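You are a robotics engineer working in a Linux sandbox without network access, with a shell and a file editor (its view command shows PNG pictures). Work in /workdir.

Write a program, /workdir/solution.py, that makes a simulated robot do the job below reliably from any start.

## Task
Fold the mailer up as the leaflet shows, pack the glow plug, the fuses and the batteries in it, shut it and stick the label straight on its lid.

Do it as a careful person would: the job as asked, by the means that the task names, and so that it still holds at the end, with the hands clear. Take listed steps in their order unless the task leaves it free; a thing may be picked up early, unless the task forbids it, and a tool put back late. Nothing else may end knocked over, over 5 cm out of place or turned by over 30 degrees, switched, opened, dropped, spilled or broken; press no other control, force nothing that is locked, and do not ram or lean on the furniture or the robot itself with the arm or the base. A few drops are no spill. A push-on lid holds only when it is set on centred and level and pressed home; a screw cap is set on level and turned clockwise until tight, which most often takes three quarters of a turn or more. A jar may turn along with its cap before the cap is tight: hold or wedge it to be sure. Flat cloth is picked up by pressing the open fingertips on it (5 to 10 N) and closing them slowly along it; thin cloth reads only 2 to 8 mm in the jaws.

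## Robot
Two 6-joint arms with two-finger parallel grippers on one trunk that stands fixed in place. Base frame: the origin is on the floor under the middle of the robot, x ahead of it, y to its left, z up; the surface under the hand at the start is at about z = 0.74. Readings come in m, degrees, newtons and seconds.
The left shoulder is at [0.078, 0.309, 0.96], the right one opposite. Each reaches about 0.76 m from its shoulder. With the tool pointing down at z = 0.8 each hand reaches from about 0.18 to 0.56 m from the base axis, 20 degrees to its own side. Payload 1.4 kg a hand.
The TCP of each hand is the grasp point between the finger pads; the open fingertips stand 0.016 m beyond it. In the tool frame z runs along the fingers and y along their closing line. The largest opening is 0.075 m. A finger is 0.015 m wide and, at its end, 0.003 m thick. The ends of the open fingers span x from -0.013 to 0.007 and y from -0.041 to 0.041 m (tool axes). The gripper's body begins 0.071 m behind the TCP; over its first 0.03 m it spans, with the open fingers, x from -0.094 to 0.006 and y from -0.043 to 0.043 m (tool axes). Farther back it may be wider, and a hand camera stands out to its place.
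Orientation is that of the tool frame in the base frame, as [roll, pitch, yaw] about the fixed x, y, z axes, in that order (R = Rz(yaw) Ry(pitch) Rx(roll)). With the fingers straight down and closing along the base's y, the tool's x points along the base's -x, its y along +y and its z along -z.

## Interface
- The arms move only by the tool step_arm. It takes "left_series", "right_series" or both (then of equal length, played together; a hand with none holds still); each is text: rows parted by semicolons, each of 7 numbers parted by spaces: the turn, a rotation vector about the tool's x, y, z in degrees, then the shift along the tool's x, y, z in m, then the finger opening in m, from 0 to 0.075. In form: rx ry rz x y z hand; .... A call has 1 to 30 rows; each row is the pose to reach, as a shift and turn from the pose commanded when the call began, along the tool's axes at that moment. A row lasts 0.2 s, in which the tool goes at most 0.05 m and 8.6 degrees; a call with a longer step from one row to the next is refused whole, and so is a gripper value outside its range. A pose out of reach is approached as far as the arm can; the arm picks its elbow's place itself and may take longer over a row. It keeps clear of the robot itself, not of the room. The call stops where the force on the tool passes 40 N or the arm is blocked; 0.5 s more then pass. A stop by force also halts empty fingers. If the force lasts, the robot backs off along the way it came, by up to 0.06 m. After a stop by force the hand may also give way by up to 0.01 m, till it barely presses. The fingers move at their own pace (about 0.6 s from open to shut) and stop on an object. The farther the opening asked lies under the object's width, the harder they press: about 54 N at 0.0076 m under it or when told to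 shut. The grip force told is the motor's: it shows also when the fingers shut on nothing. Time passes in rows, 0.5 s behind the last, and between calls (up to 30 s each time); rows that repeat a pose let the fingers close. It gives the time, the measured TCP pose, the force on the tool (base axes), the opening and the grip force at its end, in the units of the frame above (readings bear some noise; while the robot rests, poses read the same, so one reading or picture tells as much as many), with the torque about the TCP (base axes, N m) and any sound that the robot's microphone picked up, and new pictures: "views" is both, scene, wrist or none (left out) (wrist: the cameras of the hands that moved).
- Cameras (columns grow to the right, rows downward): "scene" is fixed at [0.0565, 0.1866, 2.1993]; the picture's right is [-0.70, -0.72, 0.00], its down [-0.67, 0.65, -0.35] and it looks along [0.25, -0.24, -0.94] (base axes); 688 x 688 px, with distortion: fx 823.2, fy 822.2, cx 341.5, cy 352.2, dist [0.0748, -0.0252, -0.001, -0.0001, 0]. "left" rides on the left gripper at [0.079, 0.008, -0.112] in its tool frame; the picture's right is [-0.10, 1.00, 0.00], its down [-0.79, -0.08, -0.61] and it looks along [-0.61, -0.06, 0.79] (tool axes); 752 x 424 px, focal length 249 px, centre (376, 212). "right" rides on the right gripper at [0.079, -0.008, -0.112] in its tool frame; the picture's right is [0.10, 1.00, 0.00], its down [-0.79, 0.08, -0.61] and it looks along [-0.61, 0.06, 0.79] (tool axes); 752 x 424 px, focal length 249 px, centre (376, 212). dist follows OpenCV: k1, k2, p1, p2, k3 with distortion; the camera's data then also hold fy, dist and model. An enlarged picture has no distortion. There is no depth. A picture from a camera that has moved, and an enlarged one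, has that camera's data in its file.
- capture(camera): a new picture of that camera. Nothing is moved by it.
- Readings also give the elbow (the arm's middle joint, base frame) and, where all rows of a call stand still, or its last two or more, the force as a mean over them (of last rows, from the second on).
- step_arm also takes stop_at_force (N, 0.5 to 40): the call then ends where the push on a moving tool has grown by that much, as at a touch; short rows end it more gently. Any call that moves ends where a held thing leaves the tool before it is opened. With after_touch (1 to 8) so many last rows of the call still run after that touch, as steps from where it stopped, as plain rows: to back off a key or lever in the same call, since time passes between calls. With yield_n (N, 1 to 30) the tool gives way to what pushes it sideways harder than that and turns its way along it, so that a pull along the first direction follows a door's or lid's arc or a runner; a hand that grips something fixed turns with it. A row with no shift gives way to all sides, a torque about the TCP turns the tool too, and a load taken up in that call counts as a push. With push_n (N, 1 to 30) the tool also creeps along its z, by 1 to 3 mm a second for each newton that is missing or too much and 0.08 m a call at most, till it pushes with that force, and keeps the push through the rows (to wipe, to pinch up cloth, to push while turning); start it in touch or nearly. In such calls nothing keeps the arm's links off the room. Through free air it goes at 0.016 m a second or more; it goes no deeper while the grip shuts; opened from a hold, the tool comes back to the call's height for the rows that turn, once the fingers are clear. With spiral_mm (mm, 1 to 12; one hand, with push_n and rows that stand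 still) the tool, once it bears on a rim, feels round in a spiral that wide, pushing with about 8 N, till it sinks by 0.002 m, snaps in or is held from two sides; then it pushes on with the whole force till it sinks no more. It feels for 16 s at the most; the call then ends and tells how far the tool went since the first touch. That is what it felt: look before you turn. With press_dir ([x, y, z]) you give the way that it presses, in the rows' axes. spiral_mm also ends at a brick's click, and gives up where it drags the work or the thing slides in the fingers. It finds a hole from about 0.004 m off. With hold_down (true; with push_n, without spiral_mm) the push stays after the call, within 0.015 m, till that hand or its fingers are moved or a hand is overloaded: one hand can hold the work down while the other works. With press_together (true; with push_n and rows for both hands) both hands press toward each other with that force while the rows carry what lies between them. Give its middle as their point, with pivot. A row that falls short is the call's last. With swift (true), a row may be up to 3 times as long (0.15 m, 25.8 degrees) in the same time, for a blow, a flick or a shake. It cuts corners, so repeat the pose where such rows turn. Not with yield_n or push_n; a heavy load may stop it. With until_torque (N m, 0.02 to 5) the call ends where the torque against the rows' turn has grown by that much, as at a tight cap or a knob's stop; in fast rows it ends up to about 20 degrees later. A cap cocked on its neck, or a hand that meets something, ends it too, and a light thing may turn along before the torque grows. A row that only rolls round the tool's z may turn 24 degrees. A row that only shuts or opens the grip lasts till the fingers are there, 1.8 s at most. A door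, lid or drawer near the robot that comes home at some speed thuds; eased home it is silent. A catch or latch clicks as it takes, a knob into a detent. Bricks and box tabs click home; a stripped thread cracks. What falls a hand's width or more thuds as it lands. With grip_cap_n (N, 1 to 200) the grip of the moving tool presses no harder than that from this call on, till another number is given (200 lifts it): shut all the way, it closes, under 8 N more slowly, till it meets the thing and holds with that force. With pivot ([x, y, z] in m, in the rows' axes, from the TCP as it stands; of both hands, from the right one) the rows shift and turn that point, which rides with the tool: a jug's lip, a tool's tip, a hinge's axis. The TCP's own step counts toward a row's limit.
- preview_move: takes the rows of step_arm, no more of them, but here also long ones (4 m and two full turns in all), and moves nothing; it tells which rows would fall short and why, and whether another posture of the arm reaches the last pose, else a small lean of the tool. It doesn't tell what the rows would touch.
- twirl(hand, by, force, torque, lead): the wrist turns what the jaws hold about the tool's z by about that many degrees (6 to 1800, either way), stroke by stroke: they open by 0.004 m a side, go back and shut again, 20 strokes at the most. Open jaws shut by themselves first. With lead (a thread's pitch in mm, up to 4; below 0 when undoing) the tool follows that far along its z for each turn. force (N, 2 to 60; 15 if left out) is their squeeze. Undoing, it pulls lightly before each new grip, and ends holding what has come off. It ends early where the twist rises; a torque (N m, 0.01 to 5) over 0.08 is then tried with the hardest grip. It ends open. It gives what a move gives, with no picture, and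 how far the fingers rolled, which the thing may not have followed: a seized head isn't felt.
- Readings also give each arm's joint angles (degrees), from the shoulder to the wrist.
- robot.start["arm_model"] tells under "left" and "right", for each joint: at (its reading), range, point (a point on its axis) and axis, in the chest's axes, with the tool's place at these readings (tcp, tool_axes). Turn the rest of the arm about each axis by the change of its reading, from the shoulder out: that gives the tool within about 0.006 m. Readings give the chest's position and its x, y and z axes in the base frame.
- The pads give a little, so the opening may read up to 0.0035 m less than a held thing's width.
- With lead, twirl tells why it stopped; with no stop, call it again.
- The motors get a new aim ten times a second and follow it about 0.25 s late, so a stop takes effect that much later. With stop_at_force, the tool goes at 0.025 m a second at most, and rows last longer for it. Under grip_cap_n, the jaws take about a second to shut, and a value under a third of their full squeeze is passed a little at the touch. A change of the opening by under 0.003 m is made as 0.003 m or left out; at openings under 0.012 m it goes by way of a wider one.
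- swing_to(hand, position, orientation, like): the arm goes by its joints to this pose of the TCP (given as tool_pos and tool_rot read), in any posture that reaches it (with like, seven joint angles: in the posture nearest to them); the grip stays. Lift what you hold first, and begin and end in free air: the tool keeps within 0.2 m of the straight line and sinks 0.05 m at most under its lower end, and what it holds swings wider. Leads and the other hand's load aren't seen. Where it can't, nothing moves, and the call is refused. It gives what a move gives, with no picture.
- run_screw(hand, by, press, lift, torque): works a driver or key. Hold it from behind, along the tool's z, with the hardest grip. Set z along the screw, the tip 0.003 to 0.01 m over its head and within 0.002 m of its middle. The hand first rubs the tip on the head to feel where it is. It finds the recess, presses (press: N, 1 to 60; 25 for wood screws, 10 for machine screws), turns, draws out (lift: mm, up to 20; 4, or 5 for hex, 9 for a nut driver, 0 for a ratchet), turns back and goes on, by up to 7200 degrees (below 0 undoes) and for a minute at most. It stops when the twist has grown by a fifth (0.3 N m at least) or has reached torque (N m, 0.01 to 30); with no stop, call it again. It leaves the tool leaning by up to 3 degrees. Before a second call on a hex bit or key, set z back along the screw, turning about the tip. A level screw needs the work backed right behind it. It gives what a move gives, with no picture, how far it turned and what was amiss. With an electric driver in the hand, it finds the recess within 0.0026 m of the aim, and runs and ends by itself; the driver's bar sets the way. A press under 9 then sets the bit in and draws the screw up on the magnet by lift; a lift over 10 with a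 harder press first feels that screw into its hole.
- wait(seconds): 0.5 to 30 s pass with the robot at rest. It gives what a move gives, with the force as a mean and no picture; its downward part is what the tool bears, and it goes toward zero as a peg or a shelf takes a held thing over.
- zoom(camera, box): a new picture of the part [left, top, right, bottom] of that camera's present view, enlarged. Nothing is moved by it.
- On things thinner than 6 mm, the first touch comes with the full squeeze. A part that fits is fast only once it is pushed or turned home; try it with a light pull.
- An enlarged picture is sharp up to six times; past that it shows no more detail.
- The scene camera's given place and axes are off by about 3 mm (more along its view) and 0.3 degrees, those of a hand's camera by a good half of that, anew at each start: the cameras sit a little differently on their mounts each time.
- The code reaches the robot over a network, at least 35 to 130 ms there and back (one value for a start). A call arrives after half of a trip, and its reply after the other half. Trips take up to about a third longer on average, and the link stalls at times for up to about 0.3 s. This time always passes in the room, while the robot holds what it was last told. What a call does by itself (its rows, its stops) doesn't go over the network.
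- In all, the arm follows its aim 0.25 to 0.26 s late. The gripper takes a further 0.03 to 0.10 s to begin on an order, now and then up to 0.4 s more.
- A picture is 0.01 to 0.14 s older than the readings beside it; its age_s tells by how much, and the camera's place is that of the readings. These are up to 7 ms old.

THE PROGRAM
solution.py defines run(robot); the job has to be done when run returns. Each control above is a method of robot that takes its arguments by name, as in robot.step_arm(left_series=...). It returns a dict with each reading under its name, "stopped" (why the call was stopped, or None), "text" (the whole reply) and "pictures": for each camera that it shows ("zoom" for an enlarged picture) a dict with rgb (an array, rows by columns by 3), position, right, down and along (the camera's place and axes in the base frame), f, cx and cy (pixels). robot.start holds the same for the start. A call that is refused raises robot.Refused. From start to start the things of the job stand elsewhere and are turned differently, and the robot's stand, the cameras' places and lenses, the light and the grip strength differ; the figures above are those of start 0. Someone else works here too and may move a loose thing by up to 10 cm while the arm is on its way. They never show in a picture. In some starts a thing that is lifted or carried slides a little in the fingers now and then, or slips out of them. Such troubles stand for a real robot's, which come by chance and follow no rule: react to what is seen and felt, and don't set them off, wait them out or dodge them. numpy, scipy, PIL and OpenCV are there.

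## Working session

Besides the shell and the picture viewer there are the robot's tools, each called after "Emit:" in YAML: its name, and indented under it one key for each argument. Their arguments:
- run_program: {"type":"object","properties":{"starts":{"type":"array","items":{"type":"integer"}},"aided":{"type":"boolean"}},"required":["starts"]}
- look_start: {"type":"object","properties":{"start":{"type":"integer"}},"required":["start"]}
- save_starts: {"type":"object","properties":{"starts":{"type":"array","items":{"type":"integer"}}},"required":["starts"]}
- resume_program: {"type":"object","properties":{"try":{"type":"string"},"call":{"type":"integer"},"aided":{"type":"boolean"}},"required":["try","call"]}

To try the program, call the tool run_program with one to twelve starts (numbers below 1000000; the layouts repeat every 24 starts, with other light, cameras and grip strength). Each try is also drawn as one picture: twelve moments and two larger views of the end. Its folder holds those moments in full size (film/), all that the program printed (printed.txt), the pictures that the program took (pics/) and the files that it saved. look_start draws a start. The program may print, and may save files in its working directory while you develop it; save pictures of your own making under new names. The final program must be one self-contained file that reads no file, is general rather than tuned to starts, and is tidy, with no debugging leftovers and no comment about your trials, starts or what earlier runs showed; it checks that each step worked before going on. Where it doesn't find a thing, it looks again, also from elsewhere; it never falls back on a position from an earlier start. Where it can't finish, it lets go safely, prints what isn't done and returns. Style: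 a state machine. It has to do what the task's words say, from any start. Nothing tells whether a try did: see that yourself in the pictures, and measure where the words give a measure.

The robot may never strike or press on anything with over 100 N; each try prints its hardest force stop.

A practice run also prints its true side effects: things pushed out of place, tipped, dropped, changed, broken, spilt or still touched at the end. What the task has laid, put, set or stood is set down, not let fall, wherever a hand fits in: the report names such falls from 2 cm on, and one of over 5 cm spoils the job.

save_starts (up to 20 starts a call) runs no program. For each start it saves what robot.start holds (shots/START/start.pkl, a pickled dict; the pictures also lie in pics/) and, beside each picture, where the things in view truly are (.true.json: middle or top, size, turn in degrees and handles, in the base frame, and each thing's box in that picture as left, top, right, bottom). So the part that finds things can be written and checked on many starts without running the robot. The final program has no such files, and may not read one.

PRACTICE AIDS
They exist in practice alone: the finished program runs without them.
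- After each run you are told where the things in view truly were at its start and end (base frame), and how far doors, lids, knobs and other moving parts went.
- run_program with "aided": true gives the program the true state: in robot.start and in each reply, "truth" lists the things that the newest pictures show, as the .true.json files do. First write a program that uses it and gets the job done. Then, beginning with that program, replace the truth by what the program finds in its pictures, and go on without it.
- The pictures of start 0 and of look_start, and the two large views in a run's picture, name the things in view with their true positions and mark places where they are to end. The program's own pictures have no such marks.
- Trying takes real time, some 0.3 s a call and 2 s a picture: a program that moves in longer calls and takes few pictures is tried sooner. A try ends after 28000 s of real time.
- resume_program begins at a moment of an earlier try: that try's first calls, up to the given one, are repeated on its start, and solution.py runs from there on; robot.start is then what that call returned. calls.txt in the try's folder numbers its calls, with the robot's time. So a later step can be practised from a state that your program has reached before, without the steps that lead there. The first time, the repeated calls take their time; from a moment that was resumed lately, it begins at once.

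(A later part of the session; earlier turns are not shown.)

Emit:
run_program:
  starts: [5,29]

```text
start 5: the program ran to its end; ended at 9 s after 72 calls; force stops 0; side effects: none; picture: runs/014_start5/film.png
truly, at the start (base frame, m): mailer middle [0.384, -0.03, 0.741], turned -87.0 degrees; glow plug middle [0.316, 0.297, 0.749], turned -17.0 degrees; mailer inside top [0.388, -0.03, 0.743], turned -87.0 degrees; fuses middle [0.569, 0.198, 0.748], turned -48.0 degrees; batteries middle [0.426, 0.321, 0.748], turned -30.0 degrees; label middle [0.497, -0.377, 0.815], turned -55.0 degrees; mailer front wall middle [0.298, -0.035, 0.741], turned to 0.0 degrees (shut 90.0, open 0.0); mailer right front ear middle [0.306, -0.149, 0.741], turned to -0.0 degrees (shut 90.0, open 0.0); mailer left inner wall middle [0.373, 0.156, 0.741], turned to 0.0 degrees (shut 90.0, open 0.0); mailer right outer wall middle [0.391, -0.152, 0.741], turned to -0.0 degrees (shut 90.0, open 0.0); mailer left wall top middle [0.375, 0.125, 0.741], turned to 0.0 degrees (shut 90.0, open 0.0); mailer right wall top middle [0.392, -0.185, 0.741], turned to 0.0 degrees (shut 90.0, open 0.0); mailer left outer wall middle [0.377, 0.092, 0.741], turned to -0.0 degrees (shut 90.0, open 0.0); mailer right inner wall middle [0.394, -0.216, 0.741], turned to 0.0 degrees (shut 90.0, open 0.0); mailer back wall middle [0.469, -0.025, 0.741], turned to -0.0 degrees (shut 90.0, open 0.0); mailer right back ear middle [0.474, -0.14, 0.741], turned to 0.0 degrees (shut 90.0, open 0.0)
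truly, at the end (base frame, m): mailer middle [0.384, -0.03, 0.741], turned -87.0 degrees; glow plug middle [0.316, 0.297, 0.749], turned -17.0 degrees; mailer inside top [0.388, -0.03, 0.743], turned -87.0 degrees; fuses middle [0.569, 0.198, 0.748], turned -48.0 degrees; batteries middle [0.426, 0.321, 0.748], turned -30.0 degrees; label middle [0.497, -0.377, 0.815], turned -55.0 degrees; mailer right inner wall middle [0.394, -0.216, 0.741], turned to 0.0 degrees (shut 90.0, open 0.0); mailer right wall top middle [0.392, -0.185, 0.741], turned to 0.0 degrees (shut 90.0, open 0.0); mailer right front ear middle [0.306, -0.149, 0.741], turned to -0.0 degrees (shut 90.0, open 0.0); mailer left inner wall middle [0.373, 0.156, 0.741], turned to 0.0 degrees (shut 90.0, open 0.0); mailer right outer wall middle [0.391, -0.152, 0.741], turned to -0.0 degrees (shut 90.0, open 0.0); mailer left wall top middle [0.375, 0.125, 0.741], turned to 0.0 degrees (shut 90.0, open 0.0); label feeder middle [0.531, -0.354, 0.777], turned -55.0 degrees; mailer left front ear middle [0.293, 0.08, 0.741], turned to -0.0 degrees (shut 90.0, open 0.0); mailer left outer wall middle [0.377, 0.092, 0.741], turned to -0.0 degrees (shut 90.0, open 0.0); mailer right back ear middle [0.474, -0.14, 0.741], turned to 0.0 degrees (shut 90.0, open 0.0)
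truly, parts that move: mailer front wall turns from 90 (shut) to 0 (open) degrees: 0 at the start, 0 to 0 on the way, 0 at the end; mailer right front ear turns from 90 (shut) to 0 (open) degrees: -0 at the start, -0 to -0 on the way, -0 at the end; mailer left inner wall turns from 90 (shut) to 0 (open) degrees: 0 at the start, 0 to 0 on the way, 0 at the end; mailer right outer wall turns from 90 (shut) to 0 (open) degrees: -0 at the start, -0 to -0 on the way, -0 at the end; mailer left wall top turns from 90 (shut) to 0 (open) degrees: 0 at the start, 0 to 0 on the way, 0 at the end; mailer right wall top turns from 90 (shut) to 0 (open) degrees: 0 at the start, 0 to 0 on the way, 0 at the end; mailer left outer wall turns from 90 (shut) to 0 (open) degrees: -0 at the start, -0 to -0 on the way, -0 at the end; mailer right inner wall turns from 90 (shut) to 0 (open) degrees: 0 at the start, 0 to 0 on the way, 0 at the end
right hand would fall short: row 28, 29, 30 (row 28: the arm would meet the other arm; short by 0.008 m and 0.0 degrees; another posture of the arm reaches the last pose)
right hand would fall short: row 27, 28, 29, 30 (row 27: the arm would meet the other arm; short by 0.003 m and 0.0 degrees; another posture of the arm reaches the last pose)
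every row is in reach
right hand would fall short: row 19, 20, 21, 22, 23, 24, 25, 26, 27, 28, 29, 30 (row 19: the arm would meet the robot's body; short by 0.007 m and 0.0 degrees; no clear posture reaches the last pose from here)
every row is in reach

start 29: the program ran to its end; ended at 12 s after 72 calls; force stops 0; side effects: none; picture: runs/014_start29/film.png
truly, at the start (base frame, m): mailer middle [0.384, -0.03, 0.741], turned -87.0 degrees; glow plug middle [0.316, 0.297, 0.749], turned -17.0 degrees; mailer inside top [0.388, -0.03, 0.743], turned -87.0 degrees; fuses middle [0.569, 0.198, 0.748], turned -48.0 degrees; batteries middle [0.426, 0.321, 0.748], turned -30.0 degrees; label middle [0.497, -0.377, 0.815], turned -55.0 degrees; mailer left inner wall middle [0.373, 0.156, 0.741], turned to 0.0 degrees (shut 90.0, open 0.0); mailer left wall top middle [0.375, 0.125, 0.741], turned to 0.0 degrees (shut 90.0, open 0.0); mailer left outer wall middle [0.377, 0.092, 0.741], turned to -0.0 degrees (shut 90.0, open 0.0); mailer front wall middle [0.298, -0.035, 0.741], turned to 0.0 degrees (shut 90.0, open 0.0); mailer left back ear middle [0.461, 0.089, 0.741], turned to 0.0 degrees (shut 90.0, open 0.0); mailer left front ear middle [0.293, 0.08, 0.741], turned to -0.0 degrees (shut 90.0, open 0.0); mailer right front ear middle [0.306, -0.149, 0.741], turned to -0.0 degrees (shut 90.0, open 0.0); mailer right outer wall middle [0.391, -0.152, 0.741], turned to -0.0 degrees (shut 90.0, open 0.0); mailer left lid wing middle [0.548, 0.083, 0.741], turned to 0.0 degrees (shut 90.0, open 0.0); mailer right wall top middle [0.392, -0.185, 0.741], turned to 0.0 degrees (shut 90.0, open 0.0)
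truly, at the end (base frame, m): mailer middle [0.384, -0.03, 0.741], turned -87.0 degrees; glow plug middle [0.316, 0.297, 0.749], turned -17.0 degrees; mailer inside top [0.388, -0.03, 0.743], turned -87.0 degrees; fuses middle [0.569, 0.198, 0.748], turned -48.0 degrees; batteries middle [0.426, 0.321, 0.748], turned -30.0 degrees; label middle [0.497, -0.377, 0.815], turned -55.0 degrees; mailer right inner wall middle [0.394, -0.216, 0.741], turned to 0.0 degrees (shut 90.0, open 0.0); mailer right wall top middle [0.392, -0.185, 0.741], turned to 0.0 degrees (shut 90.0, open 0.0); mailer right front ear middle [0.306, -0.149, 0.741], turned to -0.0 degrees (shut 90.0, open 0.0); mailer left inner wall middle [0.373, 0.156, 0.741], turned to 0.0 degrees (shut 90.0, open 0.0); mailer right outer wall middle [0.391, -0.152, 0.741], turned to -0.0 degrees (shut 90.0, open 0.0); mailer left wall top middle [0.375, 0.125, 0.741], turned to 0.0 degrees (shut 90.0, open 0.0); label feeder middle [0.531, -0.354, 0.777], turned -55.0 degrees; mailer left front ear middle [0.293, 0.08, 0.741], turned to -0.0 degrees (shut 90.0, open 0.0); mailer left outer wall middle [0.377, 0.092, 0.741], turned to -0.0 degrees (shut 90.0, open 0.0); mailer right back ear middle [0.474, -0.14, 0.741], turned to 0.0 degrees (shut 90.0, open 0.0)
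truly, parts that move: mailer left inner wall turns from 90 (shut) to 0 (open) degrees: 0 at the start, 0 to 0 on the way, 0 at the end; mailer left wall top turns from 90 (shut) to 0 (open) degrees: 0 at the start, 0 to 0 on the way, 0 at the end; mailer left outer wall turns from 90 (shut) to 0 (open) degrees: -0 at the start, -0 to -0 on the way, -0 at the end; mailer front wall turns from 90 (shut) to 0 (open) degrees: 0 at the start, 0 to 0 on the way, 0 at the end; mailer left back ear turns from 90 (shut) to 0 (open) degrees: 0 at the start, 0 to 0 on the way, 0 at the end; mailer left front ear turns from 90 (shut) to 0 (open) degrees: -0 at the start, -0 to -0 on the way, -0 at the end; mailer right front ear turns from 90 (shut) to 0 (open) degrees: -0 at the start, -0 to -0 on the way, -0 at the end; mailer right outer wall turns from 90 (shut) to 0 (open) degrees: -0 at the start, -0 to -0 on the way, -0 at the end
right hand would fall short: row 27, 28, 29, 30 (row 27: the arm would meet the other arm; short by 0.004 m and 0.0 degrees; another posture of the arm reaches the last pose)
right hand would fall short: row 26, 27, 28, 29, 30 (row 26: the arm would meet the other arm; short by 0.009 m and 0.0 degrees; another posture of the arm reaches the last pose)
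every row is in reach
right hand would fall short: row 23, 24, 25, 26, 27, 28, 29, 30 (row 23: the arm would meet the robot's body; short by 0.005 m and 0.0 degrees; no clear posture reaches the last pose from here)
right hand would fall short: row 1, 2, 3, 4, 5, 6, 7, 8, 9, 10, 11, 12, 13, 14, 15, 16, 17, 18, 19, 20, 21, 22, 23, 24, 25, 26, 27, 28, 29, 30 (row 1: the arm would meet the robot's body; short by 0.042 m and 8.0 degrees; no clear posture reaches the last pose from here; it does with the tool turned by [-1.0, 13.0, 7.0] degrees about the base axes)
```

```bash
cd /workdir && ls dev runs && cat dev/lib.py
```

```text
dev:
a.png
an3.py
an4.py
b.png
b.sh
e1.py
e2.py
e3.py
e4.py
e5.py
e6.py
k.py
lib.py
m0.png
m1.png
m2.png
m3.png
mont.py
rect.py
sheet.py

runs:
003_start5
004_start5
005_start5
006_start5
007_start5
008_start29
008_start5
009_start5
010_start5
011_start29
011_start5
011_start53
012_start29
012_start5
013_start29
013_start5
013_start53
013_start77
014_start29
014_start5
import numpy as np, cv2, time
from scipy.spatial.transform import Rotation as Rot

def rotv(v): return Rot.from_rotvec(v).as_matrix()
def logr(R): return Rot.from_matrix(R).as_rotvec()
def rpy(a): return Rot.from_euler('xyz', a, degrees=True).as_matrix()
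def torpy(R): return Rot.from_matrix(R).as_euler('xyz', degrees=True)
def unit(v):
    v=np.asarray(v,float); return v/np.linalg.norm(v)
def pose(p,R):
    T=np.eye(4);T[:3,:3]=R;T[:3,3]=p;return T
def frame(z,x):
    z=unit(z);x=unit(np.asarray(x,float)-z*np.dot(x,z));return np.stack([x,np.cross(z,x),z],1)
def inv(T):
    return pose(-T[:3,:3].T@T[:3,3],T[:3,:3].T)

class Kin:
    IDX=[0,1,3,4,5,6]
    def __init__(s,m,chest):
        s.at=np.radians(np.array(m['at'])[s.IDX]);s.rng=np.radians(np.array(m['range'])[s.IDX])
        s.pt=np.array(m['point'])[s.IDX]+chest;s.ax=np.array(m['axis'])[s.IDX];s.ax/=np.linalg.norm(s.ax,axis=1)[:,None]
        u,_,v=np.linalg.svd(np.array(m['tool_axes']).T);s.T0=pose(np.array(m['tcp'])+chest,u@v)
        s.K=[np.array([[0,-a[2],a[1]],[a[2],0,-a[0]],[-a[1],a[0],0]]) for a in s.ax];s.K2=[k@k for k in s.K]
    def fk(s,q,full=False):
        R=np.eye(3);t=np.zeros(3);P=[];A=[]
        for i in range(6):
            P.append(R@s.pt[i]+t);A.append(R@s.ax[i]);d=q[i]-s.at[i]
            r=np.eye(3)+np.sin(d)*s.K[i]+(1-np.cos(d))*s.K2[i]
            t=t+R@(s.pt[i]-r@s.pt[i]);R=R@r
        T=pose(R@s.T0[:3,3]+t,R@s.T0[:3,:3])
        if not full: return T
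        P=np.array(P);A=np.array(A)
        return T,np.vstack([np.cross(A,T[:3,3]-P).T,A.T]),P
    def ik(s,T,q=None,n=60):
        q=s.at.copy() if q is None else q.copy()
        W=np.array([1,1,1,.2,.2,.2])
        for _ in range(n):
            F,J,_=s.fk(q,True);e=np.r_[T[:3,3]-F[:3,3],logr(T[:3,:3]@F[:3,:3].T)]*W
            if np.abs(e).max()<1e-5:break
            J=J*W[:,None];dq=J.T@np.linalg.solve(J@J.T+1e-4*np.eye(6),e)
            q=np.clip(q+dq*min(1,.4/np.abs(dq).max()),s.rng[:,0],s.rng[:,1])
        return q,np.linalg.norm(e)

class Bot:
    def __init__(s,robot):
        s.r=robot;s.last=robot.start;s.truth={}
        s.cmd={h:s.meas(h) for h in('left','right')};s.grip={h:s.last[h+'_gripper_width'] for h in s.cmd}
    def take(s,r):
        if 'left_tool_pos' in r or 'right_tool_pos' in r: s.last={**s.last,**r}
        for t in r.get('truth') or []: s.truth[t['name']]=t
        return r
    def meas(s,h): return pose(s.last[h+'_tool_pos'],rpy(s.last[h+'_tool_rot']))
    def swing(s,h,T,**k):
        r=s.take(s.r.swing_to(hand=h,position=[float(x) for x in T[:3,3]],orientation=[float(x) for x in torpy(T[:3,:3])],**k));s.cmd[h]=T.copy();return r
    def rows(s,paths,grips={},**k):
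        a={}
        for h,P in paths.items():
            I=inv(s.cmd[h]);g=grips.get(h,s.grip[h]);g=np.broadcast_to(g,len(P))
            a[h+'_series']='; '.join(' '.join('%.5f'%x for x in np.r_[np.degrees(logr((I@T)[:3,:3])),(I@T)[:3,3],w]) for T,w in zip(P,g))
        r=s.take(s.r.step_arm(**a,**k))
        for h,P in paths.items():
            s.cmd[h]=s.meas(h) if r['stopped'] else P[-1].copy();s.grip[h]=float(np.broadcast_to(grips.get(h,s.grip[h]),len(P))[-1])
        if r['stopped']: print('STOPPED',r['stopped'])
        return r
    def line(s,A,B,step=.03,ang=7):
        w=logr(A[:3,:3].T@B[:3,:3]);n=int(max(1,np.ceil(np.linalg.norm(B[:3,3]-A[:3,3])/step),np.ceil(np.degrees(np.linalg.norm(w))/ang)))
        return [pose(A[:3,3]+(B[:3,3]-A[:3,3])*i/n,A[:3,:3]@rotv(w*i/n)) for i in range(1,n+1)]
    def go(s,h,*W,step=.03,ang=7,grip=None,hold=0,**k):
        P=[];A=s.cmd[h]
        for B in W: P+=s.line(A,B,step,ang);A=B
        P+=[A]*hold
        for i in range(0,len(P),30):
            kk=dict(k)
            if i+30<len(P): kk.pop('views',None)
            r=s.rows({h:P[i:i+30]},{} if grip is None else {h:grip},**kk)
            if r['stopped']:break
        return r
    def show(s,h,tag=''):
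        M=s.meas(h);C=s.cmd[h]
        print(tag,h,'t',s.last['t'],'pos',np.round(M[:3,3]*1000,1),'m-c',np.round((M[:3,3]-C[:3,3])*1000,1),np.round(np.degrees(logr(M[:3,:3]@C[:3,:3].T)),1),'F',s.last[h+'_contact_force'],'w',s.last[h+'_gripper_width'])
    def M(s):
        m=s.truth['mailer'];return pose([m['centre'][0],m['centre'][1],.74],rpy([0,0,m['yaw']]))
    def zoom(s,p,r):
        c=s.r.start['pictures']['scene'];d=np.array(p)-c['position'];z=d@c['along'];u=c['cx']+c['f']*(d@c['right'])/z;v=c['cy']+c['f']*(d@c['down'])/z;r=r*c['f']/z
        return s.take(s.r.zoom(camera='scene',box=[int(max(0,u-r)),int(max(0,v-r)),int(min(688,u+r)),int(min(688,v+r))]))
    def ang(s,r=None):
        T=(r or s.last).get('truth') or []
        print('   ',{t['name'][7:]:t['now'] for t in T if abs(t.get('now',0))>.4},[(t['centre'],t['yaw'],t['tilt']) for t in T if t['name']=='mailer'])
def tip(M,p,z=(0,0,-1),x=(1,0,0),off=(0,0,16)):
    R=M[:3,:3]@frame(z,x);return pose(M[:3,:3]@(np.array(p)/1000)+M[:3,3]-R@(np.array(off)/1000),R)
def lean(az,a):
    az,a=np.radians([az,a]);return np.array([np.cos(az)*np.sin(a),np.sin(az)*np.sin(a),-np.cos(a)])
def dirn(az): return np.array([np.cos(np.radians(az)),np.sin(np.radians(az)),0])
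def where(b,h,M,off=(0,0,16)):
    T=inv(M)@b.meas(h);return np.round(T[:3,3]*1000+T[:3,:3]@np.array(off),1)
KP=np.array([80,80,80,13,13,10.]);FR=np.radians([.45,1.1,.85,.65,.65,.65]);BI=np.radians([0,-.14,-.03,0,0,0])
class Soft(Bot):
    def __init__(s,robot):
        super().__init__(robot);s.take(robot.start)
        s.K={h:Kin(robot.start['arm_model'][h],np.array(robot.start['chest position'])) for h in s.cmd}
        s.des={h:s.cmd[h].copy() for h in s.cmd};s.q={h:s.K[h].ik(s.cmd[h],s.joints(h))[0] for h in s.cmd};s.sg={h:np.zeros(6) for h in s.cmd};s.F={h:np.zeros(3) for h in s.cmd}
    def joints(s,h): return np.radians(np.array(s.last[h+'_joint angles'])[Kin.IDX])
    def cmds(s,h,P,Fs):
        out=[]
        for T,F in zip(P,Fs):
            q,e=s.K[h].ik(T,s.q[h])
            if e>.002: print('IK',h,round(e,4),np.round(np.degrees(q)))
            s.sg[h]=np.clip(s.sg[h]+(q-s.q[h])/np.radians(.05),-1,1);s.q[h]=q
            X,J,_=s.K[h].fk(q,True);w=np.r_[F,np.cross(X[:3,2]*.016,F)]
            out.append(s.K[h].fk(q+FR*s.sg[h]+BI+J.T@w/KP));s.des[h]=T;s.F[h]=np.array(F,float)
        return out
    def mv(s,h,*W,step=.025,ang=5,grip=None,hold=0,n=1,**k):
        P=[];Fs=[];A=s.des[h];Fa=s.F[h]
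        for B in W:
            B,Fb=B if isinstance(B,tuple) else (B,np.zeros(3))
            L=s.line(A,B,step,ang)
            if len(L)<n: L=s.line(A,B,np.linalg.norm(A[:3,3]-B[:3,3])/n+1e-9,ang);L+=[B]*(n-len(L))
            P+=L;Fs+=[Fa+(Fb-Fa)*(i+1)/len(L) for i in range(len(L))];A=B;Fa=np.array(Fb,float)
        P+=[A]*hold;Fs+=[Fa]*hold;C0=s.cmds(h,P,Fs);C=[];A=s.cmd[h]
        for B in C0: C+=s.line(A,B,.045,8);A=B
        for i in range(0,len(C),30):
            kk=dict(k)
            if i+30<len(C): kk.pop('views',None)
            r=s.rows({h:C[i:i+30]},{} if grip is None else {h:grip},**kk)
            if r['stopped']:break
        return r

def variant():
    import os
    return int(os.getcwd().split('start')[-1].split('_')[0])//24
```

View /workdir/start0/pics/000_scene.png

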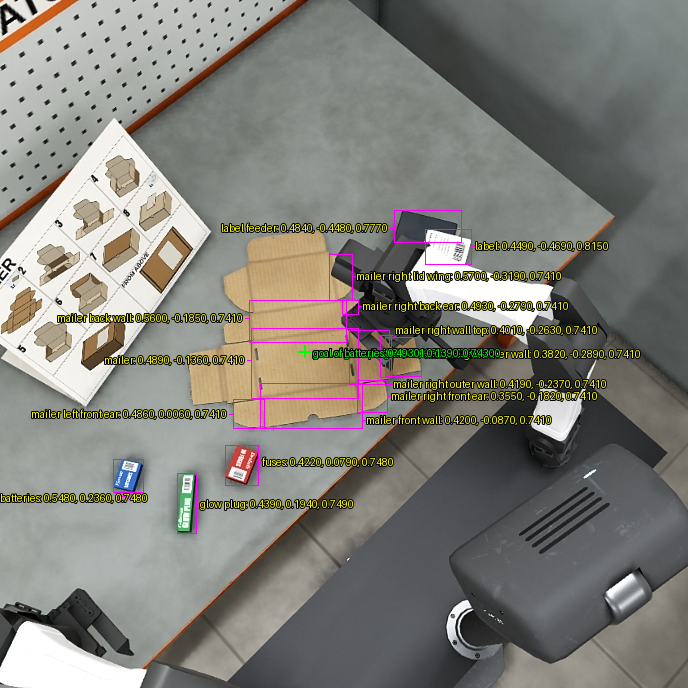

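View /workdir/dev/m0.png

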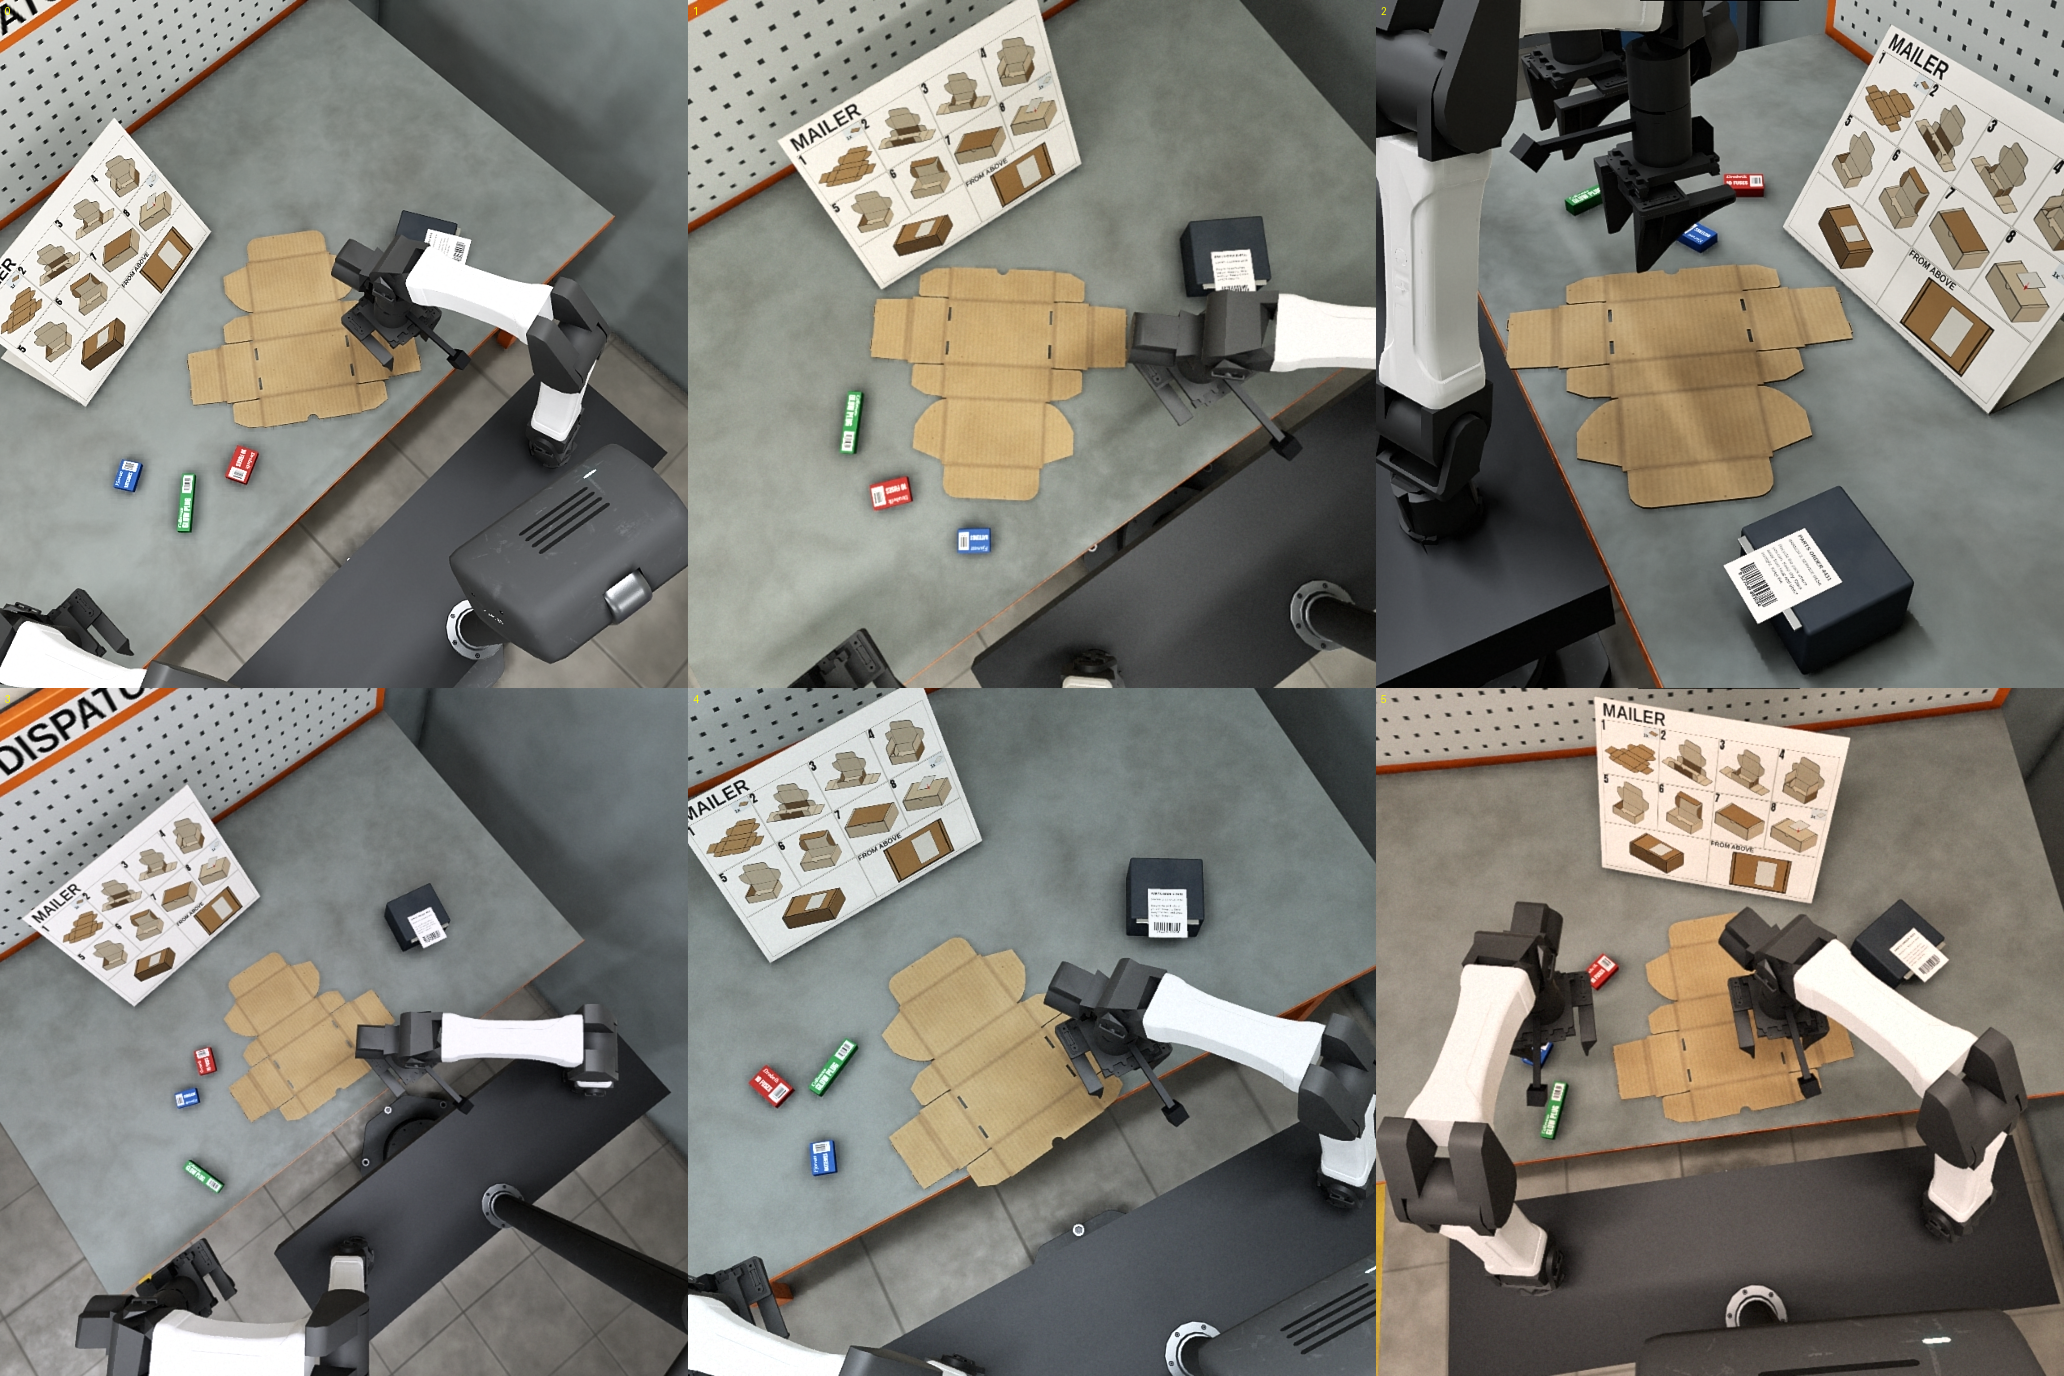

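```bash
cd /workdir && python3 - <<'E'
import json,glob,numpy as np
for s in range(24):
    f=glob.glob(f'shots/{s}/pics/*scene*.true.json')[0]
    T=json.load(open(f))
    if isinstance(T,dict): T=T.get('things',T)
    d={t['name']:t for t in T}
    o=[]
    for n in ['mailer','glow plug','fuses','batteries','label','leaflet']:
        t=d.get(n)
        if t:
            c=t.get('centre') or t.get('top')
            o.append('%s(%4d,%4d,%4d)'%(n[:2],c[0]*1000,c[1]*1000,t.get('yaw',0)))
        else: o.append(n[:2]+'(      -       )')
    print('%2d'%s,*o)
print(list(d))
E
cat dev/e5.py | head -80
```

```text
 0 ma( 489,-136,-125) gl( 439, 194, -45) fu( 422,  79, 117) ba( 548, 236, -57) la( 449,-469, -60) le(      -       )
 1 ma( 558, 131,  53) gl( 566, 414, 141) fu( 433, 421,  69) ba( 298, 352,  57) la( 406,-225,-120) le(      -       )
 2 ma( 394, -58, 161) gl( 403, 253,  15) fu( 613, 180, -26) ba( 492,  97, 112) la( 308,-466, -89) le(      -       )
 3 ma( 463, 122, -92) gl( 383, 494,-162) fu( 605, 341, -20) ba( 557, 425,  69) la( 534,-277,-101) le(      -       )
 4 ma( 427,  33, -82) gl( 591, 281, -61) fu( 608, 382,-158) ba( 464, 356, -18) la( 554,-310,-119) le(      -       )
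 5 ma( 384, -30, -87) gl( 316, 297, -17) fu( 569, 198, -48) ba( 426, 321, -30) la( 497,-377, -55) le(      -       )
 6 ma( 420, 133, -82) gl( 540, 469,  23) fu( 516, 375,-113) ba( 414, 400, -17) la( 397,-261,-102) le(      -       )
 7 ma( 540,  47,  91) gl( 742, 394,  34) fu( 532, 533,-133) ba( 464, 328, -53) la( 489,-276,-121) le(      -       )
 8 ma( 489,  70, -57) gl( 306, 317, 172) fu( 286, 387, 160) ba( 538, 416, 125) la( 512,-274, -52) le(      -       )
 9 ma( 466,  59,-142) gl( 559, 439,  87) fu( 540, 306,-128) ba( 387, 372,  42) la( 485,-282, -83) le(      -       )
10 ma( 536,  57, 133) gl( 309, 243, 146) fu( 671, 287,  74) ba( 519, 287,  74) la( 327,-368, -99) le(      -       )
11 ma( 456, 106,-151) gl( 379, 293,  85) fu( 295, 378, 121) ba( 543, 336, 151) la( 394,-347,-105) le(      -       )
12 ma( 432, -73,-100) gl( 395, 226, -69) fu( 611,  74,   6) ba( 515, 366, -48) la( 461,-472, -72) le(      -       )
13 ma( 321,  12,-100) gl( 255, 336, 150) fu( 617, 264,  48) ba( 501, 196, 174) la( 493,-258, -57) le(      -       )
14 ma( 407,  62, -63) gl( 413, 531,  69) fu( 699, 240,-116) ba( 471, 377, -11) la( 607,-183, -66) le(      -       )
15 ma( 526,  40,  74) gl( 348, 369,-117) fu( 438, 427, 154) ba( 582, 396,  38) la( 454,-271, -93) le(      -       )
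16 ma( 468, 114,  32) gl( 573, 411, -18) fu( 434, 454,   2) ba( 527, 520,  24) la( 459,-262, -77) le(      -       )
17 ma( 440, 100,  34) gl( 410, 392,-175) fu( 553, 447,-180) ba( 413, 481,   6) la( 590,-283, -59) le(      -       )
18 ma( 488,  48,  88) gl( 277, 226,-159) fu( 302, 390, -84) ba( 366, 423, -70) la( 478,-397,-104) le(      -       )
19 ma( 417,  -1,-123) gl( 359, 457,-142) fu( 342, 332,  22) ba( 631, 270, 143) la( 596,-271,-122) le(      -       )
20 ma( 430,  29, 169) gl( 342, 237,  74) fu( 620, 158,-116) ba( 474, 239, -46) la( 425,-518, -54) le(      -       )
21 ma( 479, 113,  30) gl( 571, 367, -19) fu( 349, 496,  96) ba( 561, 467,-168) la( 654,-166,-102) le(      -       )
22 ma( 377, -14, -98) gl( 358, 307,  74) fu( 653, 159,  16) ba( 530, 198,  45) la( 433,-455, -56) le(      -       )
23 ma( 461, -16, -80) gl( 603, 339,  98) fu( 688, 200,-101) ba( 609, 213,-153) la( 613,-315, -99) le(      -       )
['mailer', 'glow plug', 'mailer inside', 'fuses', 'batteries', 'label', 'mailer front wall', 'mailer right front ear', 'mailer left inner wall', 'mailer left wall top', 'mailer left front ear', 'mailer left outer wall', 'mailer right outer wall', 'mailer right wall top', 'mailer right inner wall', 'mailer left back ear']
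def run(robot):
    v=variant()
    b=Soft(robot);M=b.M();f=lambda *v:M[:3,:3]@np.array(v,float)
    def rep(t,h='right'):
        T=b.last['truth'];print(t,where(b,h,M),np.round(M[:3,:3].T@b.last[h+'_contact_force'],1),[x['now'] for n in names for x in T if x['name']=='mailer '+n])
    L=lambda p:tip(M,p,lean(0,35),dirn(180));hp=[-65,0];Z=np.array([0,0,1.])
    if v==0:
        R=lambda r,z,a=0:tip(M,[93+r,0,z],lean(180,a),dirn(-90));r0=121.5;u=f(-1,0,0);N=8;get=lambda:where(b,'right',M)[0]-93;names=['right outer wall','right wall top','right inner wall'];ths=[5,12,20]
    else:
        R=lambda r,z,a=[0,0,0,-4][v]:tip(M,[60,-56.6-r,z],lean(90,a),dirn(0));r0=58;u=f(0,1,0);N=[0,12,7,10][v];get=lambda:-where(b,'right',M)[1]-56.6;names=['front wall'];ths=[4,8,16,26,36]
    b.mv('right',R(r0+9,60),R(r0+9,10),grip=0)
    b.mv('left',L(hp+[40]),L(hp+[12]),grip=.06 if v else 0)
    b.mv('left',L(hp+[5]),(L(hp+[5]),-Z*18),n=2)
    b.mv('right',R(r0+9,1),(R(r0+9,1),-2*Z),n=2);rep('down')
    z=where(b,'right',M)[2]
    b.mv('right',(R(r0+8,z),2*u-2*Z),(R(r0,z),3*u-2*Z),(R(r0,z),N*u-4*Z),step=.003,views='wrist');rep('push')
    r=get()
    for th in ths:
        t=np.radians(th)
        b.mv('right',(R(r-r0*(1-np.cos(t)),z+r0*np.sin(t)),N*(u*np.cos(t)-Z*np.sin(t))),step=.003);rep(th)
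    b.mv('right',R(r0+15,z+r0*np.sin(t)));rep('off')
    b.mv('right',R(r0+8,3,20),R(r0-10,4,20),R(r0-25,20,20),step=.01);rep('under')
    for rr,zz in ([(25,22),(12,28),(0,30),(-12,32),(-22,32),(-32,28)] if v else [(60,30),(30,35),(10,40),(-5,40),(-20,40),(-32,30),(-40,20)]):
        b.mv('right',R(rr,zz,15),step=.012,hold=1);rep((rr,zz))
        b.mv('right',R(min(r0-15,rr+60),max(zz-12,12),15),step=.02,hold=1);rep('   back')
    b.take(robot.wait(seconds=6));rep('wait')
    b.take(robot.capture(camera='right'))
```

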